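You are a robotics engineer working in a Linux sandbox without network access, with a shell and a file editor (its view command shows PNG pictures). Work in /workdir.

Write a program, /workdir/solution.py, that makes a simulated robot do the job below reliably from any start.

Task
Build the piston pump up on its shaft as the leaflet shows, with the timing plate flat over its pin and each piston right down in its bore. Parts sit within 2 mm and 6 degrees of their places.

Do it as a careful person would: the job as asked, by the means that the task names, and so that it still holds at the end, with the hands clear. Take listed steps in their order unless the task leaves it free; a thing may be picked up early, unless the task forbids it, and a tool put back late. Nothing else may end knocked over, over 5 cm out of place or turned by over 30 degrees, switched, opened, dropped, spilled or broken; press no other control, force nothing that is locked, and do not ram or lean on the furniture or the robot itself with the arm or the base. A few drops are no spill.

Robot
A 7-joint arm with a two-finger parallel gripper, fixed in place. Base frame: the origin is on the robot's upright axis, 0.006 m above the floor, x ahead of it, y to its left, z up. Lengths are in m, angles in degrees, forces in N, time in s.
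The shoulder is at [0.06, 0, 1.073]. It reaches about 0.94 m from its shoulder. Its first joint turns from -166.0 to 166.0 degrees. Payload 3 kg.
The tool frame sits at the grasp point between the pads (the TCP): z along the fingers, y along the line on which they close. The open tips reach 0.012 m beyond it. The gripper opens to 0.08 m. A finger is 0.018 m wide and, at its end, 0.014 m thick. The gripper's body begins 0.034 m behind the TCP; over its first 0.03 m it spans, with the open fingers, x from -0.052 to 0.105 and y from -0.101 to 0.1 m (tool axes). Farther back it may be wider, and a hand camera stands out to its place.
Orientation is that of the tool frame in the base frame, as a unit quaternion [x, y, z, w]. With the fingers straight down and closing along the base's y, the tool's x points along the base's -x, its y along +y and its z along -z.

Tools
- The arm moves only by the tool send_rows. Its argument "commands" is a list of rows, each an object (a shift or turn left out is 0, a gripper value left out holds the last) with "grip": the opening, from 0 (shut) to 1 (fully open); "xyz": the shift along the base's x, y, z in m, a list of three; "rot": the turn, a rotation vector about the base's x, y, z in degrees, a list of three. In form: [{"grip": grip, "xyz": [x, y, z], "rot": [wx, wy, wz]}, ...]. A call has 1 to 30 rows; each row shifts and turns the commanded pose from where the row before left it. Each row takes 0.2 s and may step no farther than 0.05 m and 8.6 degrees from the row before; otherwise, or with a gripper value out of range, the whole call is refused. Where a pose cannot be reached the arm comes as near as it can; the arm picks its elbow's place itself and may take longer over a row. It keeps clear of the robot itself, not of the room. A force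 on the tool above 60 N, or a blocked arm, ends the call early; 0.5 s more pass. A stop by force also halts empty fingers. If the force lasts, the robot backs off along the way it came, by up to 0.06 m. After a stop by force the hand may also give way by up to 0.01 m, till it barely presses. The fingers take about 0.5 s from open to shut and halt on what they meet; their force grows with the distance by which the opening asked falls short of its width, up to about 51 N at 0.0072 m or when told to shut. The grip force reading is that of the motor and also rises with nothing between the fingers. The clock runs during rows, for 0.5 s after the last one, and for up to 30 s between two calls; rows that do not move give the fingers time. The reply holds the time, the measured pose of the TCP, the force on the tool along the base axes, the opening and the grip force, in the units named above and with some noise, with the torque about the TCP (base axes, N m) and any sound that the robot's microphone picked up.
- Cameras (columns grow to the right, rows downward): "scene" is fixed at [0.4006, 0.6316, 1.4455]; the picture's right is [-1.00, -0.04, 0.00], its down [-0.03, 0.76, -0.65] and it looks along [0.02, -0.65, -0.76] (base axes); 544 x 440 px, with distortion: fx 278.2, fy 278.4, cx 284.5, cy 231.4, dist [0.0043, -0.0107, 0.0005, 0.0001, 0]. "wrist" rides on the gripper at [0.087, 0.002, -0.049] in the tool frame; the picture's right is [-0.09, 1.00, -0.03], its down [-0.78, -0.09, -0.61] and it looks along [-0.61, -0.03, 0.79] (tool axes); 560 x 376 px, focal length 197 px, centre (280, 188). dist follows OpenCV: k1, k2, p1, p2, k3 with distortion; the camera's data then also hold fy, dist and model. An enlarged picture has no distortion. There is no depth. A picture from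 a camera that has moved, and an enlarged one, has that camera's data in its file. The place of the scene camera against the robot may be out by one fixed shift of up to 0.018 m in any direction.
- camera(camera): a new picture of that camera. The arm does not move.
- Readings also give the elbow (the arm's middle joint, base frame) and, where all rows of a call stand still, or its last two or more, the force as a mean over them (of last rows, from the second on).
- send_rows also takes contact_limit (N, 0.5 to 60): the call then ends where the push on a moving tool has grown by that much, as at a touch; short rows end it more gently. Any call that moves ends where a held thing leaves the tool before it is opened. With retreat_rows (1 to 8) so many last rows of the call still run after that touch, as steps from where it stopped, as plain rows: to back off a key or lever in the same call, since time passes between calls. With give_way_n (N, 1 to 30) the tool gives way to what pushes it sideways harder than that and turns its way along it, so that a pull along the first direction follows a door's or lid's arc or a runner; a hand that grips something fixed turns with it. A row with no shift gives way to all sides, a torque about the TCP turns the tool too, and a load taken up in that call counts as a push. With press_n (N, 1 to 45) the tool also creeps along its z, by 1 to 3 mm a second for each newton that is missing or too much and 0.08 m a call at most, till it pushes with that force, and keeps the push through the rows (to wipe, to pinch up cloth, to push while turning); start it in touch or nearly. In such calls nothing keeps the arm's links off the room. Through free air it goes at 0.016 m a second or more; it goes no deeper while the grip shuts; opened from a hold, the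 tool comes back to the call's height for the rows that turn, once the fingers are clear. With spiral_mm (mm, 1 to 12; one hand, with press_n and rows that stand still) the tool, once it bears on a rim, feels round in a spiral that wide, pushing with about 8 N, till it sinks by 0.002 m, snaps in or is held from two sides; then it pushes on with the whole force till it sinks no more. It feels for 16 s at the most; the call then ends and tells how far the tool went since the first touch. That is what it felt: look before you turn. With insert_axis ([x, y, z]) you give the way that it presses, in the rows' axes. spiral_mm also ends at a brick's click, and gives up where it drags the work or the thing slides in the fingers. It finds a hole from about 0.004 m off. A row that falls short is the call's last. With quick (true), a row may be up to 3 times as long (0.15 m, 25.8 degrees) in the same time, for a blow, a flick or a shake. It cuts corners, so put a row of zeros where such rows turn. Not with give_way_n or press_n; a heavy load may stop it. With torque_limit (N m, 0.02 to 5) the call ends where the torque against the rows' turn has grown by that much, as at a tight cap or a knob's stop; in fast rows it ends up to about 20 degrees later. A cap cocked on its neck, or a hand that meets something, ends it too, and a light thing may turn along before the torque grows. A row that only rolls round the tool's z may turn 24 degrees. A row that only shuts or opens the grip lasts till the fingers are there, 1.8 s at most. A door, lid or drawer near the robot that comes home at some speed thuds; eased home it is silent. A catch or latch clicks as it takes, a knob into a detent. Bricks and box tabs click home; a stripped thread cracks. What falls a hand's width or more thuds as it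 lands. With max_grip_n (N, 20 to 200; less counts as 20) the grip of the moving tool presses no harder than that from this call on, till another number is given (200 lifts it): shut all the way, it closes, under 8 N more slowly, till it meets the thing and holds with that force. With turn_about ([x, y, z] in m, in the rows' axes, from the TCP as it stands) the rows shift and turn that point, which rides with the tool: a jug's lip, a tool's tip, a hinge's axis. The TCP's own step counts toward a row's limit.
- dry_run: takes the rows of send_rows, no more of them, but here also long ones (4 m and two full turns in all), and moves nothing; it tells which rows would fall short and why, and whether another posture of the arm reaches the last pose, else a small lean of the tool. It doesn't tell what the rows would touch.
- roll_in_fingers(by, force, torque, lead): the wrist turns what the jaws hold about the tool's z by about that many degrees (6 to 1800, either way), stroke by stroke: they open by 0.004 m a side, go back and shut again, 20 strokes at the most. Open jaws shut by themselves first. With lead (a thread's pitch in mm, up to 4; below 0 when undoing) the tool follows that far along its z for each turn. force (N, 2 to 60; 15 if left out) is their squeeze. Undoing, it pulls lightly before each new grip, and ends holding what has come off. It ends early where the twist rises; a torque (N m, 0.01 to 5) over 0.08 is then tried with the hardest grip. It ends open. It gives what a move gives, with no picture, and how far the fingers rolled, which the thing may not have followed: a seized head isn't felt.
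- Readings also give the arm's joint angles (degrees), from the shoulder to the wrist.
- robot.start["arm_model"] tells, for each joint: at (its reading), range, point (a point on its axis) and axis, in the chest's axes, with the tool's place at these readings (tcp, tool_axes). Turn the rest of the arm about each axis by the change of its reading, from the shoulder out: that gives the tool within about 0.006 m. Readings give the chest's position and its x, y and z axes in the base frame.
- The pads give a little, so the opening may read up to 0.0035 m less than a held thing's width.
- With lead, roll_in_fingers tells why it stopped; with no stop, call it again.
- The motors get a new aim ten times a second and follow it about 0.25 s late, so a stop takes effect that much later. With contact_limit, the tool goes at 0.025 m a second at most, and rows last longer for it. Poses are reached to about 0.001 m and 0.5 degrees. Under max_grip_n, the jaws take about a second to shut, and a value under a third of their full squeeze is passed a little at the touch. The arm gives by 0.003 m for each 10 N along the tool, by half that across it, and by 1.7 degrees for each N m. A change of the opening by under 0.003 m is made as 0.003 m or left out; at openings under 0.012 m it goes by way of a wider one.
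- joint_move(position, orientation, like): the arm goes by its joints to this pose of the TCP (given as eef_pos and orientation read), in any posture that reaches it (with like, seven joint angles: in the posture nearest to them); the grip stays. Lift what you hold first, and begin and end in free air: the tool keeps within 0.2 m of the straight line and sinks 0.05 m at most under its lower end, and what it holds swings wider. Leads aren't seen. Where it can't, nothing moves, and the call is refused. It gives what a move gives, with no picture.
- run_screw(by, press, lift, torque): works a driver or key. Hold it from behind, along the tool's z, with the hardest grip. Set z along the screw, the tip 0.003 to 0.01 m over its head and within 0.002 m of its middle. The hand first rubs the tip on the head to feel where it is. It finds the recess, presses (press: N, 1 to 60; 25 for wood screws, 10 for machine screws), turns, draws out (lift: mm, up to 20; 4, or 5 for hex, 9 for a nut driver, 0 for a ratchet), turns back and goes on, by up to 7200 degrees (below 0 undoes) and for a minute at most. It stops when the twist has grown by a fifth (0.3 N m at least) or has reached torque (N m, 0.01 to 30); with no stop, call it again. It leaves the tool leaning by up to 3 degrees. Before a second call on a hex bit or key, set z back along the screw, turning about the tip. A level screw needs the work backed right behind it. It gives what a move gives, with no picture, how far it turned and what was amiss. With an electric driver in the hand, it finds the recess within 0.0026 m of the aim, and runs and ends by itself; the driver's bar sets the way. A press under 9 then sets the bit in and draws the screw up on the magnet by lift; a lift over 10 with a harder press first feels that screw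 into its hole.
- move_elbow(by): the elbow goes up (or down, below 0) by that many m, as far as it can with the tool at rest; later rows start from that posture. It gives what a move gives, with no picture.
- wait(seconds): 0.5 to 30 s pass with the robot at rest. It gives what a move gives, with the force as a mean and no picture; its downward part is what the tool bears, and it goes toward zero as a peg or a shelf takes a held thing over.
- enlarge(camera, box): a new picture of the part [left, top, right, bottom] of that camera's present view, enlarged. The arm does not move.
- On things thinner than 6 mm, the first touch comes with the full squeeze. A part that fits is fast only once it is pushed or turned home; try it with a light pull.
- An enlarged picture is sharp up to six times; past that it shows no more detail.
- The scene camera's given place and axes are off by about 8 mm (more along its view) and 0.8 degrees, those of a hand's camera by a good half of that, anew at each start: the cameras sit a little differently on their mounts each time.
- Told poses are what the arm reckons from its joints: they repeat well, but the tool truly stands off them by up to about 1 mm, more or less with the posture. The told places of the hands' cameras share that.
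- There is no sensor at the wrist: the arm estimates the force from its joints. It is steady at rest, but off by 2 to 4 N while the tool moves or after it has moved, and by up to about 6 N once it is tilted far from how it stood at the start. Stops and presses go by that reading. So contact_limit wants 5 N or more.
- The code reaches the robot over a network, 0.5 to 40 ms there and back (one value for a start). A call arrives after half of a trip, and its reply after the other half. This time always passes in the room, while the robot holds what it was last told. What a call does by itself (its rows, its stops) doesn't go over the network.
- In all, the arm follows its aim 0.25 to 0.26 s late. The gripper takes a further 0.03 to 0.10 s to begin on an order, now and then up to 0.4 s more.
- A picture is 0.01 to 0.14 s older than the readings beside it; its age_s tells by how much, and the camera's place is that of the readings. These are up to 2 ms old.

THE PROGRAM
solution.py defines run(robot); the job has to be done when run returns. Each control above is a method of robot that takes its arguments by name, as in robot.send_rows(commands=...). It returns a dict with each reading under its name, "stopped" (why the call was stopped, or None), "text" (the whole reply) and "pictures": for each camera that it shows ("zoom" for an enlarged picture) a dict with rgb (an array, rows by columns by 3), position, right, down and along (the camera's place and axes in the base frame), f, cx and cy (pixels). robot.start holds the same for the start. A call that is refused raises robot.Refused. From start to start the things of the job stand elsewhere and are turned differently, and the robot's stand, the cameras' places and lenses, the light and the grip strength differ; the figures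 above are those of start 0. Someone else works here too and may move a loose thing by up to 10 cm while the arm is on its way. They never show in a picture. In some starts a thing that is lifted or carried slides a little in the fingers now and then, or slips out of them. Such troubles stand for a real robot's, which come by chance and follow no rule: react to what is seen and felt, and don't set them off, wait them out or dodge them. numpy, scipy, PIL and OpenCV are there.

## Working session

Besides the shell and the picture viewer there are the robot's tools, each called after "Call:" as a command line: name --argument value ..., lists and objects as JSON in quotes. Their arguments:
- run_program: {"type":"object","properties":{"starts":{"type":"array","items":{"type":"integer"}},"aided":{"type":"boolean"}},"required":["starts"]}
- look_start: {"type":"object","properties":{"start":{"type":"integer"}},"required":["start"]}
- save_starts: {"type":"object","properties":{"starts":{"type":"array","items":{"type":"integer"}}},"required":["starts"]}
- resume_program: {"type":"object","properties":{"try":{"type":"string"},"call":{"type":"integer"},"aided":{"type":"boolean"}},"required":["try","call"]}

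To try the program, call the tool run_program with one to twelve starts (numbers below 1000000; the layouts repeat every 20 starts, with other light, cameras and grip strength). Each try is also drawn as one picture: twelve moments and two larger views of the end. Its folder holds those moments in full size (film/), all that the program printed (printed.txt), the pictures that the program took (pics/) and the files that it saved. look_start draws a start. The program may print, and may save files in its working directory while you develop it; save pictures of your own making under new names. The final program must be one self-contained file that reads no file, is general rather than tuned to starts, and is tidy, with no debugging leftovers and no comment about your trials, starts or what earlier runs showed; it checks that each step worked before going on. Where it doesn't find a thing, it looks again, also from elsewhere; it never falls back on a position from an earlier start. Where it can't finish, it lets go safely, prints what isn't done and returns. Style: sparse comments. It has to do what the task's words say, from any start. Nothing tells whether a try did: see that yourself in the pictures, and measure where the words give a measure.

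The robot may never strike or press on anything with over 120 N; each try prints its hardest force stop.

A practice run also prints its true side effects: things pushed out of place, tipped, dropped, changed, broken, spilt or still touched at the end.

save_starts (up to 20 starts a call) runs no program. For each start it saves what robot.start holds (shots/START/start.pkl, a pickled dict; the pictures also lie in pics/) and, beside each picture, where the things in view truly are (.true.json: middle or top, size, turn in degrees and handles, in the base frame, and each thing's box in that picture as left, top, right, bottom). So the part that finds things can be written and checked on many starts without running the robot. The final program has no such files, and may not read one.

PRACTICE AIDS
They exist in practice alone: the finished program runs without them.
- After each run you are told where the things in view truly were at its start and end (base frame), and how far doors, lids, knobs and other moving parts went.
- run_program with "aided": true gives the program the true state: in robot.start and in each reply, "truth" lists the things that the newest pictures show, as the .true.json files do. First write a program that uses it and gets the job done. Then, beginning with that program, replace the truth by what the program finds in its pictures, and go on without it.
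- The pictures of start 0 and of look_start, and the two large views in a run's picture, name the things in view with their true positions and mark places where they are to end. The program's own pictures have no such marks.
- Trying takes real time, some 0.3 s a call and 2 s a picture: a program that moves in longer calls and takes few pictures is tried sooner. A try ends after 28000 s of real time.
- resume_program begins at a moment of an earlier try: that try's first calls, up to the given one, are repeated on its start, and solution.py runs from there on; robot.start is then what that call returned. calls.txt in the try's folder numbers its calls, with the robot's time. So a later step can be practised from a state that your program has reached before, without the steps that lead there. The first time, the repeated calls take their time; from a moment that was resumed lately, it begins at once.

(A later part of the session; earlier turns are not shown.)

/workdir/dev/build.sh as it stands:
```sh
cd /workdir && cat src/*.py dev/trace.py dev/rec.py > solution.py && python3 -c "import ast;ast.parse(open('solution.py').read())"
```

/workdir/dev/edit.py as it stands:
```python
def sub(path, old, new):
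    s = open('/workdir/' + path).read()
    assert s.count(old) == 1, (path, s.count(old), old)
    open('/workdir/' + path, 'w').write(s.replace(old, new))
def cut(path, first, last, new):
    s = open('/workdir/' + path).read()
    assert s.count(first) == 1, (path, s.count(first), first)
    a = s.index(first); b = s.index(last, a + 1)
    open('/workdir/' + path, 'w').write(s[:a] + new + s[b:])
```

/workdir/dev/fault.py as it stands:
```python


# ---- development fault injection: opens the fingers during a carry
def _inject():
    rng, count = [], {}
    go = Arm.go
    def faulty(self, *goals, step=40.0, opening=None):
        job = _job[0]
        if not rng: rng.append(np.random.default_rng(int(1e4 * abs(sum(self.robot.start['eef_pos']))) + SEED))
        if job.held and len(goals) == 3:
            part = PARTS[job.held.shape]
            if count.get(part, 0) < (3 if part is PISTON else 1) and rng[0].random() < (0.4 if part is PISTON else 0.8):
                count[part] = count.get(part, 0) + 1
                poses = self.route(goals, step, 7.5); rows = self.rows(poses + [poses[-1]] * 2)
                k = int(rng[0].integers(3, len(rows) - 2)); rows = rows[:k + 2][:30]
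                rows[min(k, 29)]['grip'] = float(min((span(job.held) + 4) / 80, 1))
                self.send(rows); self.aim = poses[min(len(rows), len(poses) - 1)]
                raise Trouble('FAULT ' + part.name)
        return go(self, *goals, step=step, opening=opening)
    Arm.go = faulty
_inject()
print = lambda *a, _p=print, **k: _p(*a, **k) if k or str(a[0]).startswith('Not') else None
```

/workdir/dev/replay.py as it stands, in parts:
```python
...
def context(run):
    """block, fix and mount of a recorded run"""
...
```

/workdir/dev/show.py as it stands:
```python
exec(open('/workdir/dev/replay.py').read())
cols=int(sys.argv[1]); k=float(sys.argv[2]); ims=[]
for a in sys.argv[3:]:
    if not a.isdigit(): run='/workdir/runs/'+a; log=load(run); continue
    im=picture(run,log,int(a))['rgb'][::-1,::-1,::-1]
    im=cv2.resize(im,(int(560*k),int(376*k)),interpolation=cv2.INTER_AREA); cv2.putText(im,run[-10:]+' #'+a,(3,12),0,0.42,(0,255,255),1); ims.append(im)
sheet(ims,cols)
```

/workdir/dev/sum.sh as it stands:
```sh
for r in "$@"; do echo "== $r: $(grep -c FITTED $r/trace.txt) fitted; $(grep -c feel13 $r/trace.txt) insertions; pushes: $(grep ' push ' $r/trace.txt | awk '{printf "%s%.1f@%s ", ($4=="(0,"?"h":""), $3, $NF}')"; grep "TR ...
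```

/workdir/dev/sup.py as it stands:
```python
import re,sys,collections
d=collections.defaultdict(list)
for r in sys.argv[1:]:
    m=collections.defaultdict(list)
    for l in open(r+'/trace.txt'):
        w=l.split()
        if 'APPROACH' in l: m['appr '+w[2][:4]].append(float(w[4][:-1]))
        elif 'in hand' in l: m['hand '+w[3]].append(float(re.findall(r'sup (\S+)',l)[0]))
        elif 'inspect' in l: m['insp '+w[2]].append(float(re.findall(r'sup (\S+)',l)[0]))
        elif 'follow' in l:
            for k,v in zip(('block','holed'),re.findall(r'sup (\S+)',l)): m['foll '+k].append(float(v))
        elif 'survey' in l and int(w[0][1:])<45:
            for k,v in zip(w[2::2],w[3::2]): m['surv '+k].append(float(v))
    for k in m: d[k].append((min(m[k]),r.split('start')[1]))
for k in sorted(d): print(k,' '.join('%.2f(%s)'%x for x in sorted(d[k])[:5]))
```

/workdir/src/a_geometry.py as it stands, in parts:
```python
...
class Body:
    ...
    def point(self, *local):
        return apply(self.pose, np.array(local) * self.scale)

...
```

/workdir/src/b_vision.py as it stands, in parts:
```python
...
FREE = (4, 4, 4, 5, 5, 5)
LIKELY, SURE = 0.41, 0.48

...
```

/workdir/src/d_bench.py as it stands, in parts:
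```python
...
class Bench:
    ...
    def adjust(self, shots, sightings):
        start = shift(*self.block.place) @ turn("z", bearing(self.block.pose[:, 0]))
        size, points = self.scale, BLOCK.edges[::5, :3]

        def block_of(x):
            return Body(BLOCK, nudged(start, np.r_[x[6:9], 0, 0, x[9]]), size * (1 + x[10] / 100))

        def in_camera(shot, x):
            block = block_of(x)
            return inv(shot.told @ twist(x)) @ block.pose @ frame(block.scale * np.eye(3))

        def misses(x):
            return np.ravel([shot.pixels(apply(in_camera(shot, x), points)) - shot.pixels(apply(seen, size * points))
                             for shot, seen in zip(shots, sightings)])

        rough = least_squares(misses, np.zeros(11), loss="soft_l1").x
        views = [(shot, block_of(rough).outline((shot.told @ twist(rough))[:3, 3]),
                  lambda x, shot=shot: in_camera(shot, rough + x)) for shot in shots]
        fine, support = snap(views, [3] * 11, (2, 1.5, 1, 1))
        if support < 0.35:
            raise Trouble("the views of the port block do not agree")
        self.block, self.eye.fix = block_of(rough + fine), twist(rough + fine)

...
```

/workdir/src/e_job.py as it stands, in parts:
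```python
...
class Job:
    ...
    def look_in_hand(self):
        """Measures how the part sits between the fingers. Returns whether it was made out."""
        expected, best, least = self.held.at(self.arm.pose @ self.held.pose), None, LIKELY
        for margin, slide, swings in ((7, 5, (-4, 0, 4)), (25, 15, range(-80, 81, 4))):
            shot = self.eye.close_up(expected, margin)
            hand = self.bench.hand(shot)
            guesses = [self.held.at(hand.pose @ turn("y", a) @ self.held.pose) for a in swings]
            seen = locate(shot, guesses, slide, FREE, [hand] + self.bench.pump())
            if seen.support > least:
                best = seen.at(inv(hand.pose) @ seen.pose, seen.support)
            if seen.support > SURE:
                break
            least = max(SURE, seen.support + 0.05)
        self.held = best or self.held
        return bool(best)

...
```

```bash
cd /workdir && grep "in hand pist\|follow" runs/022_start14/trace.txt | cut -c1-120; grep "inspect pist" runs/022_start22/trace.txt | cut -c1-120; cat dev/replay.py
```

```text
#54   follow [-0.   -0.07  0.13] sup 0.65
#75   follow [-0.21  0.06 -0.14] sup 0.70
#96   follow [ 0.06  0.   -0.01] sup 0.74 [0.46 0.05] -0.2 sup 0.58
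#116   follow [-0.04  0.03  0.02] sup 0.72 [0.48 0.06] -0.0 sup 0.55
#136   follow [ 0.05 -0.03  0.01] sup 0.86 [-0.12  0.04] -0.2 sup 0.49
#137   in hand pist [-0.13 -0.27 -0.06 -0.52  0.09 -0.78] sup 0.58 w 13.2
#141   in hand pist [-0.05  0.01 -0.   -0.12 -0.92  0.01] sup 0.55 w 13.2
#168   follow [-0.06 -0.   -0.01] sup 0.72 [-0.1   0.21] -0.4 sup 0.51
#169   in hand pist [-0.55 -0.17 -0.02 -0.85  0.28 -0.22] sup 0.69 w 12.9
#173   in hand pist [ 1.31  0.07 -0.49  0.39 -0.93 -0.03] sup 0.71 w 12.9
#201   follow [ 0.33  0.15 -0.04] sup 0.82 [0.19 0.33] -0.8 sup 0.42
#202   in hand pist [-0.21 -0.06  0.6  -0.18  1.29 -2.62] sup 0.51 w 12.9
#207   in hand pist [ 0.1   0.03 -0.07  0.26 -0.79 -0.03] sup 0.41 w 12.9
#233   follow [-0.06 -0.23  0.03] sup 0.80 [0.19 0.4 ] -1.0 sup 0.47
#234   in hand pist [-0.81  0.38  0.43  0.44  0.78  0.39] sup 0.57 w 13.2
#237   in hand pist [-0.49 -0.02  0.22  0.14 -0.92 -0.29] sup 0.51 w 13.2
#262   follow [-0.24  0.37  0.02] sup 0.77 [0.14 0.43] -0.6 sup 0.45
#263   in hand pist [-0.47  0.38  0.04  0.98  0.79  0.11] sup 0.56 w 13.2
#267   in hand pist [-0.69 -0.03  0.3   0.42 -1.24 -0.13] sup 0.47 w 13.2
#291   follow [-0.01 -0.31  0.02] sup 0.72 [0.08 0.29] -0.7 sup 0.42
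#292   in hand pist [-0.4  -0.01  0.39  0.06 -0.1   0.02] sup 0.58 w 13.2
#295   in hand pist [-0.19  0.02  0.1   0.01 -0.46 -0.  ] sup 0.56 w 13.2
#325   follow [ 0.19  0.15 -0.05] sup 0.67 [0.08 0.29] -0.7 sup 0.00
#327   in hand pist [-0.27  0.21 -0.08  0.69  0.05  0.26] sup 0.45 w 12.9
#331   in hand pist [-0.41 -0.09  0.29  0.11 -0.03  0.01] sup 0.45 w 12.9
#360   follow [0.08 0.05 0.05] sup 0.79 [0.08 0.29] -0.7 sup 0.00
#170   inspect pist [ 0.86  0.82  0.22 -0.7   0.31  0.02] sup 0.71
#205   inspect pist [ 0.55 -0.06  0.13 -0.31 -0.21  0.03] sup 0.00
#207   inspect pist [ 0.06 -0.08  0.14 -0.16 -0.25  0.11] sup 0.76
#241   inspect pist [-0.02  0.4  -0.2   0.03 -0.07  0.  ] sup 0.82
#278   inspect pist [-0.15 -0.4  -0.12  0.17  0.06  0.02] sup 0.83
#316   inspect pist [ 0.16  0.61 -0.36 -0.15  0.43 -0.11] sup 0.81
#353   inspect pist [ 0.9  -0.06  0.15 -0.38  0.81 -2.96] sup 0.82
#390   inspect pist [-0.48  0.24  0.32 -0.64  0.28 -4.77] sup 0.80
import pickle, glob, json, sys, os, time
for _f in sorted(glob.glob('/workdir/src/*.py')): exec(compile(open(_f).read(), _f, 'exec'))
np.set_printoptions(precision=2, suppress=True, linewidth=200)
NAMES={'timing plate':'timing plate','piston barrel':'barrel','retainer guide':'retainer guide','retainer plate':'retainer plate','slipper piston':'piston','thrust plate':'thrust plate'}
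def load(run):
    log = pickle.load(open(f'{run}/rec.pkl', 'rb'))
    files = iter(sorted(glob.glob(f'{run}/pics/*.png'), key=lambda f: (int(os.path.basename(f).split('_')[0]), f)))
    for _, _, rep in log:
        if isinstance(rep, dict):
            for k in sorted(rep['pictures']):
                rep['pictures'][k]['file'] = f = next(files); assert f.endswith(k + '.png'), (f, k)
    return log
def picture(run, log, i):
    for k, p in log[i][2]['pictures'].items():
        if k != 'scene': return dict(p, rgb=cv2.imread(p['file'])[:, :, ::-1].copy())
class Replay:
    class Refused(Exception): pass
    def __init__(s, run):
        s.run = run; s.log = load(run); s.i = 0; s.start = s._rep(0)
    def _rep(s, i):
        rep = s.log[i][2]
        if isinstance(rep, str): raise s.Refused(rep)
        rep = dict(rep); rep['pictures'] = {k: dict(p, rgb=cv2.imread(p['file'])[:, :, ::-1].copy()) for k, p in rep['pictures'].items()}
        return rep
    def __getattr__(s, name):
        def call(**kw):
            s.i += 1
            assert s.log[s.i][0] == name, (s.i, name, s.log[s.i][0])
            return s._rep(s.i)
        return call
def overlay(shot, bodies, others=(), k=1.0, text=''):
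    im = cv2.resize(shot.rgb.astype(np.uint8)[:, :, ::-1], None, fx=k, fy=k, interpolation=cv2.INTER_CUBIC if k > 1 else cv2.INTER_AREA)
    for b in bodies:
        for u in shot.project(apply(b.pose, b.scale * b.outline(shot.eye, others)[0])):
            if shot.shows(u): cv2.circle(im, tuple(np.round(((u + .5) * k - .5) * 8).astype(int)), 5, (0, 0, 255), -1, cv2.LINE_AA, 3)
    im = im[::-1, ::-1].copy(); cv2.putText(im, text, (3, 12), 0, 0.42, (0, 255, 255), 1)
    return im
def sheet(ims, cols, out='/workdir/dev/m.png'):
    ims = list(ims)
    while len(ims) % cols: ims.append(0 * ims[0])
    cv2.imwrite(out, np.vstack([np.hstack(ims[i:i + cols]) for i in range(0, len(ims), cols)]))
def nearest_true(body, truth):
    part = PARTS[body.shape]; c = body.point(0, 0, -part.height / 2)
    ts = [t for t in truth if NAMES.get(t['name']) == part.name]
    if not ts: return None
    t = min(ts, key=lambda t: norm(1000 * np.array(t['centre']) - c))
    return c - 1000 * np.array(t['centre'])
def context(run):
    """block, fix and mount of a recorded run"""
    import re
    run = run if run.startswith('/') else '/workdir/runs/' + run
    log = load(run)
    v = [float(x) for x in re.findall(r'-?\d+\.?\d*(?:e-?\d+)?', [l for l in open(run + '/trace.txt') if l.startswith('block')][0])]
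    block = Body(BLOCK, shift(*v[:3]) @ turn('z', v[3]), v[4]); fix = twist(np.array(v[5:11]))
    def reading(i):
        while not (isinstance(log[i][2], dict) and 'eef_pos' in log[i][2] and 'grip_width' in log[i][2]): i -= 1
        return log[i][2]
    def tool(i):
        r = reading(i); return frame(Rotation.from_quat(r['orientation']).as_matrix(), 1000 * np.array(r['eef_pos']))
    def shot(i): return Shot(picture(run, log, i), fix)
    def hand(i): return Body(hand_shape(round(1000 * reading(i)['grip_width'])), tool(i))
    return log, block, shot, hand
```

```bash
cd /workdir && python3 dev/show.py 3 0.8 022_start14 169 202 207 327 331 022_start22 205
```

```text
(no output)
```

View /workdir/dev/m.png

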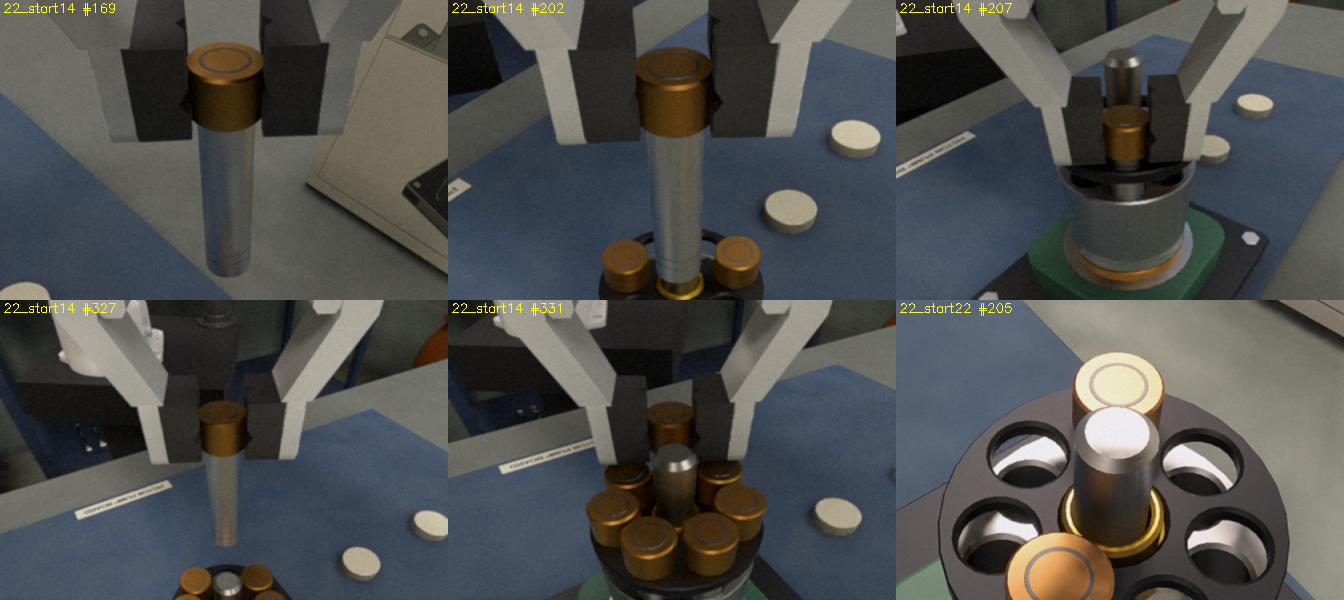

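```bash
cd /workdir && rm dev/fault.py && python3 - <<'E'
exec(open('dev/edit.py').read())
sub('src/b_vision.py', "LIKELY, SURE = 0.41, 0.48", "FAINT, LIKELY, SURE = 0.35, 0.41, 0.48")
sub('src/d_bench.py', "if support < 0.35:", "if support < FAINT:")
sub('src/e_job.py', "None, LIKELY\n", "None, FAINT\n")
E
sh dev/build.sh; grep -n FAINT src/*.py
```

```text
src/b_vision.py:7:FAINT, LIKELY, SURE = 0.35, 0.41, 0.48
src/d_bench.py:100:        if support < FAINT:
src/e_job.py:261:        expected, best, least = self.held.at(self.arm.pose @ self.held.pose), None, FAINT
```

Call:
run_program --starts '[40,41,42,43,44,45,46,47,48,49,50,51]'

```text
start 40: the program ran to its end; ended at 528 s after 366 calls; force stops 0; side effects: none; picture: runs/023_start40/film.png
truly, at the start (base frame, m): timing plate middle [0.578, 0.42, 0.753], turned -11.0 degrees; piston barrel middle [0.396, 0.44, 0.761], turned -86.0 degrees; retainer guide middle [0.352, 0.391, 0.749], turned 32.0 degrees; retainer plate middle [0.516, 0.495, 0.752], turned -40.0 degrees; thrust plate middle [0.843, 0.007, 0.753], turned -51.0 degrees; slipper piston middle [0.717, 0.171, 0.768], turned -141.0 degrees; slipper piston middle [0.788, 0.172, 0.768], turned -51.0 degrees; slipper piston middle [0.792, 0.136, 0.768], turned -75.0 degrees; slipper piston middle [0.837, 0.07, 0.768], turned 5.0 degrees; slipper piston middle [0.682, 0.123, 0.768], turned -31.0 degrees; slipper piston middle [0.73, 0.076, 0.768], turned -59.0 degrees; slipper piston middle [0.787, 0.055, 0.768], turned -122.0 degrees
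truly, at the end (base frame, m): timing plate middle [0.697, 0.318, 0.785], turned -51.0 degrees; piston barrel middle [0.698, 0.318, 0.808], turned -102.0 degrees; retainer plate middle [0.698, 0.318, 0.836], turned -51.0 degrees; thrust plate middle [0.697, 0.318, 0.853], turned -127.0 degrees; slipper piston middle [0.706, 0.302, 0.822], turned -22.0 degrees; slipper piston middle [0.69, 0.301, 0.822], turned -17.0 degrees; port block middle [0.697, 0.318, 0.801], turned -51.0 degrees; piston pump board middle [0.631, 0.264, 0.748], turned -51.0 degrees; leaflet middle [0.894, 0.517, 0.867], turned -67.0 degrees

start 41: the program ran to its end; ended at 569 s after 429 calls; force stops 0; side effects: none; picture: runs/023_start41/film.png
truly, at the start (base frame, m): timing plate middle [0.544, 0.38, 0.764], turned -16.0 degrees; piston barrel middle [0.555, 0.119, 0.773], turned -39.0 degrees; retainer guide middle [0.474, 0.336, 0.761], turned -55.0 degrees; retainer plate middle [0.489, 0.46, 0.763], turned -45.0 degrees; thrust plate middle [0.77, -0.056, 0.765], turned -56.0 degrees; slipper piston middle [0.705, 0.15, 0.78], turned -56.0 degrees; slipper piston middle [0.663, 0.085, 0.78], turned -31.0 degrees; slipper piston middle [0.755, 0.076, 0.78], turned -56.0 degrees; slipper piston middle [0.782, -0.002, 0.78], turned 35.0 degrees; slipper piston middle [0.615, 0.075, 0.78], turned 56.0 degrees; slipper piston middle [0.684, 0.037, 0.78], turned 81.0 degrees; slipper piston middle [0.638, -0.056, 0.78], turned -158.0 degrees; piston pump board middle [0.582, 0.22, 0.76], turned -56.0 degrees; port block middle [0.653, 0.267, 0.813], turned -56.0 degrees
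truly, at the end (base frame, m): timing plate middle [0.653, 0.267, 0.797], turned -56.0 degrees; piston barrel middle [0.654, 0.267, 0.82], turned -56.0 degrees; retainer plate middle [0.654, 0.267, 0.849], turned -56.0 degrees; thrust plate middle [0.653, 0.268, 0.865], turned -22.0 degrees; slipper piston middle [0.66, 0.25, 0.834], turned 141.0 degrees; slipper piston middle [0.645, 0.252, 0.834], turned -136.0 degrees; port block middle [0.653, 0.267, 0.813], turned -56.0 degrees; piston pump board middle [0.583, 0.22, 0.76], turned -56.0 degrees; leaflet middle [0.796, 0.474, 0.879], turned -47.0 degrees

start 42: the program ran to its end; ended at 568 s after 415 calls; force stops 0; side effects: none; picture: runs/023_start42/film.png
truly, at the start (base frame, m): timing plate middle [0.377, 0.541, 0.75], turned 1.0 degrees; piston barrel middle [0.443, 0.388, 0.759], turned -25.0 degrees; retainer guide middle [0.275, 0.436, 0.746], turned -79.0 degrees; retainer plate middle [0.299, 0.603, 0.749], turned -28.0 degrees; thrust plate middle [0.734, 0.194, 0.751], turned -10.0 degrees; slipper piston middle [0.606, 0.364, 0.766], turned -39.0 degrees; slipper piston middle [0.641, 0.335, 0.766], turned -39.0 degrees; slipper piston middle [0.714, 0.343, 0.766], turned -159.0 degrees; slipper piston middle [0.666, 0.245, 0.766], turned -44.0 degrees; slipper piston middle [0.567, 0.255, 0.766], turned 169.0 degrees; slipper piston middle [0.582, 0.209, 0.766], turned 178.0 degrees; slipper piston middle [0.636, 0.17, 0.766], turned 85.0 degrees
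truly, at the end (base frame, m): timing plate middle [0.519, 0.464, 0.784], turned -39.0 degrees; piston barrel middle [0.519, 0.464, 0.807], turned -39.0 degrees; retainer plate middle [0.519, 0.464, 0.837], turned -39.0 degrees; thrust plate middle [0.519, 0.464, 0.853], turned 16.0 degrees; slipper piston middle [0.531, 0.449, 0.822], turned 20.0 degrees; slipper piston middle [0.515, 0.446, 0.822], turned -168.0 degrees; port block middle [0.519, 0.464, 0.8], turned -39.0 degrees; piston pump board middle [0.464, 0.395, 0.745], turned -39.0 degrees; leaflet middle [0.699, 0.667, 0.864], turned -26.0 degrees

start 43: the program ran to its end; ended at 587 s after 469 calls; force stops 0; side effects: none; picture: runs/023_start43/film.png
truly, at the start (base frame, m): timing plate middle [0.432, 0.375, 0.761], turned 3.0 degrees; piston barrel middle [0.487, 0.169, 0.77], turned 29.0 degrees; retainer guide middle [0.422, 0.122, 0.757], turned 65.0 degrees; retainer plate middle [0.353, 0.435, 0.76], turned -26.0 degrees; thrust plate middle [0.795, 0.034, 0.762], turned -2.0 degrees; slipper piston middle [0.665, 0.204, 0.777], turned -37.0 degrees; slipper piston middle [0.701, 0.177, 0.777], turned -37.0 degrees; slipper piston middle [0.737, 0.149, 0.777], turned -37.0 degrees; slipper piston middle [0.696, 0.096, 0.777], turned 53.0 degrees; slipper piston middle [0.629, 0.095, 0.777], turned -93.0 degrees; slipper piston middle [0.657, 0.039, 0.777], turned 108.0 degrees; slipper piston middle [0.689, 0.006, 0.777], turned 144.0 degrees
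truly, at the end (base frame, m): timing plate middle [0.576, 0.302, 0.795], turned -37.0 degrees; piston barrel middle [0.576, 0.302, 0.818], turned 14.0 degrees; retainer plate middle [0.577, 0.302, 0.847], turned -38.0 degrees; thrust plate middle [0.576, 0.302, 0.864], turned 25.0 degrees; slipper piston middle [0.589, 0.287, 0.833], turned -11.0 degrees; slipper piston middle [0.56, 0.293, 0.833], turned -63.0 degrees; slipper piston middle [0.573, 0.283, 0.833], turned -67.0 degrees; slipper piston middle [0.56, 0.31, 0.833], turned -110.0 degrees; port block middle [0.576, 0.302, 0.811], turned -37.0 degrees; piston pump board middle [0.523, 0.232, 0.756], turned -37.0 degrees; leaflet middle [0.645, 0.519, 0.875], turned -39.0 degrees

start 44: the program ran to its end; ended at 541 s after 392 calls; force stops 0; side effects: none; picture: runs/023_start44/film.png
truly, at the start (base frame, m): timing plate middle [0.365, 0.571, 0.766], turned 5.0 degrees; piston barrel middle [0.308, 0.385, 0.775], turned 62.0 degrees; retainer guide middle [0.241, 0.595, 0.762], turned 56.0 degrees; retainer plate middle [0.286, 0.626, 0.765], turned -24.0 degrees; thrust plate middle [0.741, 0.25, 0.767], turned -86.0 degrees; slipper piston middle [0.597, 0.415, 0.782], turned -35.0 degrees; slipper piston middle [0.633, 0.39, 0.782], turned -35.0 degrees; slipper piston middle [0.669, 0.364, 0.782], turned -35.0 degrees; slipper piston middle [0.737, 0.35, 0.782], turned 43.0 degrees; slipper piston middle [0.52, 0.265, 0.782], turned 1.0 degrees; slipper piston middle [0.593, 0.263, 0.782], turned -152.0 degrees; slipper piston middle [0.648, 0.199, 0.782], turned 71.0 degrees; piston pump board middle [0.458, 0.436, 0.761], turned -35.0 degrees; port block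 middle [0.506, 0.505, 0.815], turned -35.0 degrees
truly, at the end (base frame, m): timing plate middle [0.506, 0.505, 0.799], turned -34.0 degrees; piston barrel middle [0.506, 0.505, 0.821], turned 68.0 degrees; retainer plate middle [0.507, 0.505, 0.85], turned -34.0 degrees; thrust plate middle [0.506, 0.505, 0.866], turned -57.0 degrees; slipper piston middle [0.519, 0.492, 0.835], turned 22.0 degrees; slipper piston middle [0.504, 0.488, 0.836], turned -143.0 degrees; port block middle [0.506, 0.505, 0.815], turned -35.0 degrees; piston pump board middle [0.458, 0.436, 0.761], turned -35.0 degrees; leaflet middle [0.635, 0.702, 0.881], turned -43.0 degrees

start 45: the program ran to its end; ended at 606 s after 503 calls; force stops 0; side effects: none; picture: runs/023_start45/film.png
truly, at the start (base frame, m): timing plate middle [0.595, 0.342, 0.759], turned -19.0 degrees; piston barrel middle [0.456, 0.287, 0.768], turned -95.0 degrees; retainer guide middle [0.58, 0.254, 0.755], turned 57.0 degrees; retainer plate middle [0.547, 0.424, 0.758], turned -48.0 degrees; thrust plate middle [0.79, -0.1, 0.76], turned -59.0 degrees; slipper piston middle [0.691, 0.106, 0.775], turned 15.0 degrees; slipper piston middle [0.762, 0.069, 0.775], turned -59.0 degrees; slipper piston middle [0.784, 0.031, 0.775], turned -59.0 degrees; slipper piston middle [0.863, -0.035, 0.775], turned 4.0 degrees; slipper piston middle [0.657, -0.006, 0.775], turned -57.0 degrees; slipper piston middle [0.679, -0.042, 0.775], turned -128.0 degrees; slipper piston middle [0.712, -0.053, 0.775], turned -52.0 degrees
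truly, at the end (base frame, m): timing plate middle [0.697, 0.225, 0.791], turned -60.0 degrees; piston barrel middle [0.697, 0.225, 0.813], turned -111.0 degrees; retainer plate middle [0.697, 0.225, 0.842], turned -59.0 degrees; thrust plate middle [0.697, 0.225, 0.858], turned -29.0 degrees; slipper piston middle [0.685, 0.238, 0.828], turned 96.0 degrees; slipper piston middle [0.679, 0.224, 0.828], turned -159.0 degrees; slipper piston middle [0.687, 0.21, 0.828], turned -89.0 degrees; slipper piston middle [0.703, 0.208, 0.828], turned 18.0 degrees; port block middle [0.697, 0.225, 0.807], turned -59.0 degrees; piston pump board middle [0.624, 0.182, 0.754], turned -59.0 degrees; leaflet middle [0.956, 0.291, 0.874], turned -58.0 degrees

start 46: the program ran to its end; ended at 563 s after 450 calls; force stops 0; side effects: none; picture: runs/023_start46/film.png
truly, at the start (base frame, m): timing plate middle [0.473, 0.322, 0.756], turned -4.0 degrees; piston barrel middle [0.414, 0.154, 0.765], turned 91.0 degrees; retainer guide middle [0.457, 0.109, 0.752], turned 138.0 degrees; retainer plate middle [0.403, 0.39, 0.755], turned -33.0 degrees; thrust plate middle [0.785, -0.06, 0.757], turned -44.0 degrees; slipper piston middle [0.679, 0.129, 0.772], turned -44.0 degrees; slipper piston middle [0.711, 0.098, 0.772], turned -44.0 degrees; slipper piston middle [0.744, 0.067, 0.772], turned -44.0 degrees; slipper piston middle [0.783, 0.061, 0.772], turned 101.0 degrees; slipper piston middle [0.621, -0.012, 0.772], turned 78.0 degrees; slipper piston middle [0.661, -0.033, 0.772], turned -128.0 degrees; slipper piston middle [0.696, -0.035, 0.772], turned -20.0 degrees
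truly, at the end (base frame, m): timing plate middle [0.604, 0.235, 0.789], turned -44.0 degrees; piston barrel middle [0.604, 0.235, 0.812], turned 111.0 degrees; retainer plate middle [0.604, 0.235, 0.841], turned -43.0 degrees; thrust plate middle [0.604, 0.234, 0.857], turned -11.0 degrees; slipper piston middle [0.615, 0.219, 0.826], turned 55.0 degrees; slipper piston middle [0.587, 0.228, 0.827], turned 70.0 degrees; slipper piston middle [0.599, 0.217, 0.826], turned 138.0 degrees; port block middle [0.604, 0.234, 0.805], turned -44.0 degrees; piston pump board middle [0.544, 0.173, 0.751], turned -44.0 degrees; leaflet middle [0.79, 0.368, 0.87], turned -51.0 degrees

start 47: the program ran to its end; ended at 651 s after 551 calls; force stops 0; side effects: none; picture: runs/023_start47/film.png
truly, at the start (base frame, m): timing plate middle [0.581, 0.405, 0.76], turned -19.0 degrees; piston barrel middle [0.391, 0.333, 0.769], turned -82.0 degrees; retainer guide middle [0.384, 0.492, 0.757], turned 6.0 degrees; retainer plate middle [0.533, 0.484, 0.759], turned -48.0 degrees; thrust plate middle [0.777, -0.024, 0.761], turned -59.0 degrees; slipper piston middle [0.725, 0.177, 0.776], turned -59.0 degrees; slipper piston middle [0.748, 0.141, 0.776], turned -59.0 degrees; slipper piston middle [0.77, 0.104, 0.776], turned -59.0 degrees; slipper piston middle [0.791, 0.031, 0.776], turned 134.0 degrees; slipper piston middle [0.657, 0.094, 0.776], turned -50.0 degrees; slipper piston middle [0.652, -0.01, 0.776], turned -177.0 degrees; slipper piston middle [0.688, -0.019, 0.776], turned 145.0 degrees
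truly, at the end (base frame, m): timing plate middle [0.682, 0.293, 0.792], turned -59.0 degrees; piston barrel middle [0.682, 0.292, 0.813], turned -109.0 degrees; retainer plate middle [0.683, 0.292, 0.841], turned -58.0 degrees; thrust plate middle [0.682, 0.292, 0.857], turned -27.0 degrees; slipper piston middle [0.688, 0.276, 0.828], turned -13.0 degrees; slipper piston middle [0.665, 0.29, 0.828], turned 88.0 degrees; slipper piston middle [0.673, 0.277, 0.828], turned -133.0 degrees; port block middle [0.682, 0.292, 0.807], turned -59.0 degrees; piston pump board middle [0.611, 0.249, 0.756], turned -59.0 degrees; leaflet middle [0.896, 0.461, 0.875], turned -71.0 degrees

start 48: the program ran to its end; ended at 645 s after 480 calls; force stops 0; side effects: none; picture: runs/023_start48/film.png
truly, at the start (base frame, m): timing plate middle [0.502, 0.463, 0.755], turned 2.0 degrees; piston barrel middle [0.333, 0.376, 0.764], turned 98.0 degrees; retainer guide middle [0.329, 0.511, 0.751], turned 175.0 degrees; retainer plate middle [0.425, 0.523, 0.754], turned -27.0 degrees; thrust plate middle [0.854, 0.114, 0.756], turned -38.0 degrees; slipper piston middle [0.728, 0.292, 0.771], turned -38.0 degrees; slipper piston middle [0.764, 0.265, 0.771], turned -38.0 degrees; slipper piston middle [0.799, 0.237, 0.771], turned -38.0 degrees; slipper piston middle [0.85, 0.236, 0.771], turned 21.0 degrees; slipper piston middle [0.673, 0.203, 0.771], turned 98.0 degrees; slipper piston middle [0.727, 0.158, 0.771], turned 90.0 degrees; slipper piston middle [0.8, 0.135, 0.771], turned 166.0 degrees; piston pump board middle [0.589, 0.321, 0.75], turned -38.0 degrees
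truly, at the end (base frame, m): timing plate middle [0.643, 0.389, 0.788], turned -38.0 degrees; piston barrel middle [0.643, 0.389, 0.81], turned 63.0 degrees; retainer plate middle [0.643, 0.39, 0.84], turned -41.0 degrees; thrust plate middle [0.642, 0.389, 0.856], turned -127.0 degrees; slipper piston middle [0.638, 0.372, 0.825], turned 100.0 degrees; port block middle [0.643, 0.389, 0.804], turned -38.0 degrees; piston pump board middle [0.589, 0.321, 0.75], turned -38.0 degrees; leaflet middle [0.67, 0.621, 0.869], turned -40.0 degrees
stopped in row 8: the held thing left the tool; the commanded pose is now the measured one

start 49: the program ran to its end; ended at 610 s after 473 calls; force stops 0; side effects: none; picture: runs/023_start49/film.png
truly, at the start (base frame, m): timing plate middle [0.607, 0.429, 0.754], turned -9.0 degrees; piston barrel middle [0.433, 0.476, 0.763], turned -33.0 degrees; retainer guide middle [0.622, 0.242, 0.75], turned -115.0 degrees; retainer plate middle [0.542, 0.505, 0.753], turned -38.0 degrees; thrust plate middle [0.886, -0.001, 0.755], turned -54.0 degrees; slipper piston middle [0.799, 0.212, 0.77], turned -49.0 degrees; slipper piston middle [0.829, 0.178, 0.77], turned -49.0 degrees; slipper piston middle [0.859, 0.143, 0.77], turned -49.0 degrees; slipper piston middle [0.889, 0.064, 0.77], turned -146.0 degrees; slipper piston middle [0.741, 0.112, 0.77], turned -146.0 degrees; slipper piston middle [0.771, 0.077, 0.77], turned -12.0 degrees; slipper piston middle [0.812, 0.007, 0.77], turned -154.0 degrees
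truly, at the end (base frame, m): timing plate middle [0.733, 0.327, 0.788], turned -49.0 degrees; piston barrel middle [0.733, 0.327, 0.811], turned -49.0 degrees; retainer plate middle [0.733, 0.327, 0.841], turned -48.0 degrees; thrust plate middle [0.732, 0.326, 0.858], turned -103.0 degrees; port block middle [0.733, 0.327, 0.805], turned -49.0 degrees; piston pump board middle [0.666, 0.269, 0.749], turned -49.0 degrees; leaflet middle [0.871, 0.491, 0.868], turned -53.0 degrees

start 50: the program ran to its end; ended at 582 s after 455 calls; force stops 0; side effects: none; picture: runs/023_start50/film.png
truly, at the start (base frame, m): timing plate middle [0.641, 0.372, 0.755], turned -17.0 degrees; piston barrel middle [0.598, 0.195, 0.763], turned -113.0 degrees; retainer guide middle [0.431, 0.451, 0.751], turned 52.0 degrees; retainer plate middle [0.59, 0.452, 0.754], turned -46.0 degrees; thrust plate middle [0.852, -0.062, 0.756], turned -57.0 degrees; slipper piston middle [0.794, 0.142, 0.77], turned -57.0 degrees; slipper piston middle [0.818, 0.106, 0.77], turned -57.0 degrees; slipper piston middle [0.842, 0.069, 0.77], turned -57.0 degrees; slipper piston middle [0.899, 0.013, 0.77], turned -132.0 degrees; slipper piston middle [0.675, 0.051, 0.77], turned -48.0 degrees; slipper piston middle [0.75, 0.019, 0.77], turned -63.0 degrees; slipper piston middle [0.807, -0.004, 0.77], turned -176.0 degrees
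truly, at the end (base frame, m): timing plate middle [0.747, 0.259, 0.787], turned -57.0 degrees; piston barrel middle [0.747, 0.259, 0.809], turned -109.0 degrees; retainer plate middle [0.747, 0.259, 0.837], turned -57.0 degrees; thrust plate middle [0.747, 0.259, 0.853], turned -114.0 degrees; slipper piston middle [0.738, 0.244, 0.823], turned 137.0 degrees; slipper piston middle [0.753, 0.242, 0.823], turned -105.0 degrees; port block middle [0.746, 0.259, 0.803], turned -57.0 degrees; piston pump board middle [0.676, 0.214, 0.75], turned -57.0 degrees; leaflet middle [0.906, 0.378, 0.869], turned -62.0 degrees

start 51: the program ran to its end; ended at 576 s after 444 calls; force stops 0; side effects: none; picture: runs/023_start51/film.png
truly, at the start (base frame, m): timing plate middle [0.487, 0.411, 0.759], turned -15.0 degrees; piston barrel middle [0.443, 0.145, 0.767], turned 43.0 degrees; retainer guide middle [0.399, 0.306, 0.755], turned 169.0 degrees; retainer plate middle [0.432, 0.491, 0.758], turned -44.0 degrees; thrust plate middle [0.713, -0.034, 0.76], turned -66.0 degrees; slipper piston middle [0.653, 0.182, 0.775], turned -55.0 degrees; slipper piston middle [0.638, 0.112, 0.775], turned -60.0 degrees; slipper piston middle [0.704, 0.109, 0.775], turned -55.0 degrees; slipper piston middle [0.759, 0.06, 0.775], turned -171.0 degrees; slipper piston middle [0.578, 0.113, 0.775], turned -147.0 degrees; slipper piston middle [0.612, 0.054, 0.775], turned -99.0 degrees; slipper piston middle [0.619, -0.009, 0.775], turned 123.0 degrees; port block middle [0.599, 0.299, 0.808], turned -55.0 degrees; piston pump board middle [0.528, 0.25, 0.754], turned -55.0 degrees
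truly, at the end (base frame, m): timing plate middle [0.6, 0.3, 0.792], turned -55.0 degrees; piston barrel middle [0.6, 0.3, 0.814], turned 47.0 degrees; retainer plate middle [0.6, 0.3, 0.843], turned -55.0 degrees; thrust plate middle [0.599, 0.3, 0.86], turned -32.0 degrees; slipper piston middle [0.607, 0.283, 0.829], turned -7.0 degrees; slipper piston middle [0.586, 0.312, 0.829], turned 31.0 degrees; slipper piston middle [0.591, 0.284, 0.829], turned -86.0 degrees; port block middle [0.599, 0.3, 0.808], turned -55.0 degrees; piston pump board middle [0.529, 0.25, 0.754], turned -55.0 degrees; leaflet middle [0.817, 0.404, 0.873], turned -53.0 degrees
the barrel is no longer where it was
```

```bash
cd /workdir && N=8 sh dev/sum.sh runs/023_* && python3 dev/sup.py runs/023_* | awk '{print $1,$2,$3,$4,$5}' | paste - - -
```

```text
== runs/023_start40: 12 fitted; 12 insertions; pushes: 0.2@15 0.0@16 0.2@15 0.4@12 0.1@14 0.4@13 0.3@14 
== runs/023_start41: 12 fitted; 12 insertions; pushes: 0.2@26 0.2@16 0.3@18 0.1@20 0.4@17 0.2@20 h-0.8@8 0.3@28 
== runs/023_start42: 12 fitted; 12 insertions; pushes: -0.1@22 -0.4@20 -0.2@20 -0.2@21 -0.2@19 -0.4@23 -0.0@23 
== runs/023_start43: 12 fitted; 12 insertions; pushes: -0.1@31 -0.2@29 -0.3@32 h-0.9@14 -0.3@25 h-1.0@5 -0.1@26 0.2@27 -0.0@35 
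== runs/023_start44: 12 fitted; 12 insertions; pushes: 0.2@13 -0.1@16 0.2@16 0.2@16 0.1@16 0.3@16 0.2@17 
== runs/023_start45: 12 fitted; 12 insertions; pushes: h-1.0@16 0.3@42 h-1.4@14 0.5@30 h-1.2@12 0.5@32 h-1.2@20 0.5@47 0.7@35 0.5@20 h-0.9@6 0.7@31 
== runs/023_start46: 12 fitted; 12 insertions; pushes: 0.1@23 0.1@27 -0.2@28 0.2@22 0.1@26 h-0.5@6 0.2@32 0.0@27 
== runs/023_start47: 12 fitted; 12 insertions; pushes: h-1.2@16 0.5@47 h-0.7@14 0.8@40 h-0.9@16 1.0@45 h-1.3@18 0.7@48 h-1.2@19 1.0@45 h-0.3@15 1.1@49 1.5@43 
== runs/023_start48: 12 fitted; 12 insertions; pushes: -0.4@17 -0.3@16 -0.4@20 -0.1@23 -0.2@19 -0.1@19 0.0@21 
#135 TROUBLE stopped in row 8: the held thing left the tool; the commanded pose is now the measured 
== runs/023_start49: 12 fitted; 12 insertions; pushes: 0.3@19 h-1.5@14 0.2@29 0.5@24 0.3@32 0.4@25 0.6@22 0.6@24 
== runs/023_start50: 12 fitted; 12 insertions; pushes: -0.1@22 -0.2@20 -0.2@26 h-0.9@8 -0.1@32 0.0@28 0.1@30 0.0@27 
== runs/023_start51: 12 fitted; 12 insertions; pushes: -0.5@22 -0.4@22 -0.5@25 -0.4@26 -0.3@24 -0.2@29 -0.2@24 
#67 TROUBLE the barrel is no longer where it was [442. 146. 816.  69.   0.   0.]
appr barr 0.65(41) 0.73(49) 0.76(47)	appr guid 0.69(47) 0.78(41) 0.79(50)	appr pist 0.00(48) 0.45(47) 0.59(49)
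appr reta 0.71(41) 0.72(44) 0.73(47)	appr thru 0.64(49) 0.71(50) 0.72(41)	appr timi 0.74(41) 0.76(47) 0.77(43)
foll block 0.49(42) 0.60(45) 0.60(49)	foll holed 0.49(41) 0.52(50) 0.55(49)	hand barr 0.60(41) 0.63(49) 0.66(47)
hand guid 0.59(41) 0.60(45) 0.62(50)	hand pist 0.54(41) 0.57(42) 0.60(49)	hand reta 0.63(49) 0.65(41) 0.67(50)
hand thru 0.57(41) 0.58(46) 0.58(49)	hand timi 0.71(41) 0.71(49) 0.72(47)	insp barr 0.71(41) 0.73(49) 0.78(47)
insp guid 0.60(41) 0.65(47) 0.69(49)	insp pist 0.00(42) 0.00(47) 0.00(48)	insp reta 0.66(41) 0.71(47) 0.71(49)
insp thru 0.65(41) 0.66(49) 0.67(43)	insp timi 0.76(41) 0.81(46) 0.82(43)	surv barr 0.64(41) 0.76(42) 0.76(51)
surv guid 0.58(47) 0.59(43) 0.64(48)	surv pist 0.50(44) 0.50(45) 0.51(47)	surv reta 0.64(41) 0.69(47) 0.69(49)
surv thru 0.56(41) 0.61(47) 0.61(50)	surv timi 0.67(41) 0.68(49) 0.69(47)	
```

```bash
cd /workdir && cat > dev/prof.py <<'E'
exec(open('/workdir/dev/replay.py').read())
import re
run='/workdir/runs/'+sys.argv[1]; log,block,shot,hand=context(run)
level=block.point(0,0,69)[2]+11.7
n=int(sys.argv[2]) if len(sys.argv)>2 else 9
for l in open(run+'/trace.txt'):
    if ' push ' in l and '(4,' in l:
        i=int(l.split()[0][1:])
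        print(i,' '.join('%.1f@%.0f'%(1000*r['eef_pos'][2]-level,r['wrist_force'][2]) for _,_,r in log[i-n:i] if isinstance(r,dict) and 'eef_pos' in r), log[i-1][2]['wrist_force'][:2])
E
python3 dev/prof.py 023_start47 14; python3 dev/prof.py 022_start27 6;  python3 dev/prof.py 023_start45 8; grep "inspect pist\|inspect thru" runs/023_start47/trace.txt runs/022_start27/trace.txt | cut -c10-120
```

```text
177 19.7@35 17.9@34 16.1@34 13.4@34 11.4@35 9.2@35 7.7@35 5.4@34 3.5@35 1.6@34 0.5@36 0.5@40 0.5@42 0.5@47 [-5.8, -4.7]
232 20.0@29 17.7@29 16.2@28 13.7@28 11.9@28 9.9@28 7.7@28 6.4@28 4.4@28 2.4@28 0.9@29 0.8@33 0.8@37 0.8@40 [-3.6, -3.4]
289 20.8@34 18.8@34 16.6@34 15.2@33 12.1@33 10.8@33 8.5@34 6.6@34 5.2@34 3.0@35 1.1@34 1.0@38 1.0@41 1.0@45 [-4.4, 0.3]
352 19.5@34 17.6@34 16.1@35 12.7@34 11.4@34 9.3@34 6.7@35 4.4@34 3.2@35 1.2@36 0.7@39 0.7@41 0.7@43 0.7@48 [-4.0, -1.7]
416 20.7@35 19.5@34 17.0@34 15.3@34 13.3@34 11.1@34 8.9@34 6.5@34 4.8@35 3.4@35 1.0@36 1.0@38 1.0@42 1.0@45 [-1.1, 1.3]
478 20.3@35 18.4@36 16.2@36 13.7@35 12.5@36 10.0@36 7.9@36 6.3@36 3.6@36 2.3@36 1.1@37 1.1@41 1.1@44 1.1@49 [-5.1, -2.3]
527 16.8@26 15.0@26 13.0@26 10.6@27 9.7@28 7.6@27 5.6@26 2.5@25 1.7@28 1.7@31 1.7@34 1.7@36 1.6@38 1.5@43 [-4.0, -1.9]
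157 3.1@10 1.6@10 -0.1@10 -0.2@14 -0.2@16 -0.2@19 [0.9, -2.6]
193 2.9@8 1.1@7 0.0@9 0.0@13 0.0@16 0.0@20 [-1.9, -3.5]
229 5.7@10 3.6@10 1.8@10 -0.2@7 -0.3@13 -0.3@16 [-2.8, -2.6]
270 4.2@11 2.0@11 0.3@11 0.3@14 0.2@17 0.2@20 [-2.5, -2.6]
309 2.1@6 0.7@8 0.0@10 -0.1@14 -0.1@16 -0.2@20 [-1.8, -2.4]
347 5.3@5 3.5@7 1.7@6 0.2@6 0.1@11 0.1@15 [-2.8, -3.3]
389 0.2@13 0.2@16 0.1@18 0.1@21 0.1@24 0.0@28 [-3.2, -3.5]
176 10.0@33 8.3@32 6.2@34 4.4@32 2.0@32 0.3@32 0.3@35 0.3@42 [-2.9, -0.9]
228 9.7@22 8.0@22 5.8@22 3.5@21 1.0@21 0.5@22 0.5@26 0.5@30 [-4.8, -0.8]
280 10.3@22 8.2@24 5.5@23 4.0@22 2.1@24 0.5@23 0.5@27 0.5@32 [-2.4, -0.6]
339 7.8@36 6.2@36 3.9@36 2.2@36 0.6@39 0.6@42 0.5@43 0.5@47 [-1.8, -2.1]
386 7.9@24 6.2@23 3.9@23 2.3@22 0.8@24 0.8@26 0.8@31 0.7@35 [-3.9, -1.2]
428 8.6@10 6.9@11 4.8@12 2.5@12 0.6@11 0.5@15 0.5@17 0.5@20 [-5.9, 0.2]
479 3.6@12 1.4@13 0.8@15 0.8@20 0.7@22 0.7@24 0.7@27 0.7@31 [-5.3, -1.6]
start47/trace.txt:#179   inspect pist [ 0.84  0.43 -0.07 -0.32 -0.52 -0.1 ] sup 0.76
start47/trace.txt:#234   inspect pist [-0.02 -0.26 -0.02 -0.52 -0.03  0.09] sup 0.85
start47/trace.txt:#291   inspect pist [ 0.34  0.52  0.5   0.41 -0.04 -0.08] sup 0.72
start47/trace.txt:#354   inspect pist [ 0.9  -0.58 -0.03  0.19  0.69 -0.19] sup 0.00
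start47/trace.txt:#356   inspect pist [ 0.61 -0.4   0.21  0.08  1.09 -0.04] sup 0.73
start47/trace.txt:#418   inspect pist [-0.22  0.02  0.16  0.39  0.06 -0.01] sup 0.80
start47/trace.txt:#480   inspect pist [ 1.28 -0.32  1.02 -0.22  0.37 -1.11] sup 0.84
start47/trace.txt:#529   inspect pist [-0.33 -0.43  1.22  0.1  -0.09  1.22] sup 0.83
start47/trace.txt:#549   inspect thru [ 0.34  0.4   0.08 -0.72  0.29 -0.  ] sup 0.72
start27/trace.txt:#159   inspect pist [ 0.4   0.43  0.22 -0.5   0.11 -0.11] sup 0.86
start27/trace.txt:#195   inspect pist [ 0.55 -0.6  -0.39 -0.05 -0.33  0.05] sup 0.80
start27/trace.txt:#231   inspect pist [ 0.63 -0.46  0.14 -0.39 -0.03 -0.5 ] sup 0.75
start27/trace.txt:#272   inspect pist [ 0.17  0.29 -0.56  0.17 -0.14 -0.  ] sup 0.82
start27/trace.txt:#311   inspect pist [ 0.63  0.36 -0.16  0.03 -0.05  0.17] sup 0.82
start27/trace.txt:#349   inspect pist [ 0.36 -0.47  0.22  0.28 -0.74  0.21] sup 0.75
start27/trace.txt:#391   inspect pist [ 0.68 -0.29  0.27 -0.25  0.18 -0.11] sup 0.83
start27/trace.txt:#411   inspect thru [ 0.19  0.09 -0.44  0.07 -0.01 -0.  ] sup 0.72
```

```bash
cd /workdir && grep "follow\|^block\|inspect [tbr]" runs/023_start47/trace.txt | cut -c1-120; grep "^block" runs/022_start27/trace.txt; python3 dev/show.py 3 0.8 023_start47 $(grep follow runs/023_start47/trace.txt | awk '{print substr($1,2)}' | tail -8 | sed -n '1p;4p;6p;7p;8p') 549
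```

```text
block [681.25 289.75 789.6 ] -58.88 0.925 [ 2.59 -2.3  -1.89 -0.02  0.22  0.05]
#53   follow [0.48 0.03 0.03] sup 0.81
#61   inspect timi [ 0.1   0.45  0.59 -0.58 -0.28  0.14] sup 0.83
#74   follow [-0.42 -0.04  0.04] sup 0.78
#82   inspect barr [ 0.2  -0.12 -0.3   0.01 -0.15 -0.02] sup 0.78
#95   follow [-0.36  0.27 -0.02] sup 0.80 [ 0.37 -0.06] 0.0 sup 0.68
#115   follow [-0.12 -0.41 -0.01] sup 0.77 [ 0.37 -0.04] -0.1 sup 0.62
#122   inspect reta [ 0.17 -0.34 -0.43 -0.17  0.06  0.18] sup 0.71
#135   follow [-0.05 -0.02  0.01] sup 0.84 [-0.08 -0.66] 0.2 sup 0.63
#192   follow [0.74 0.65 0.1 ] sup 0.74 [ 0.03 -0.07] 2.1 sup 0.65
#247   follow [ 0.3  -0.45 -0.07] sup 0.85 [0.03 0.2 ] 2.1 sup 0.61
#304   follow [-0.07  0.38 -0.02] sup 0.74 [0.26 0.12] 2.0 sup 0.59
#369   follow [ 0.37  0.26 -0.02] sup 0.78 [0.45 0.05] 0.0 sup 0.65
#431   follow [-0.23 -0.3  -0.03] sup 0.84 [-0.    0.02] 0.7 sup 0.56
#493   follow [0.63 0.18 0.04] sup 0.84 [0.13 0.42] 0.5 sup 0.60
#542   follow [0.15 0.16 0.02] sup 0.81 [0.88 0.36] 0.2 sup 0.56
#549   inspect thru [ 0.34  0.4   0.08 -0.72  0.29 -0.  ] sup 0.72
block [680.53 291.54 789.26] -58.69 0.9263 [ 8.66  1.5   4.95 -0.09  0.01  0.06]
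```

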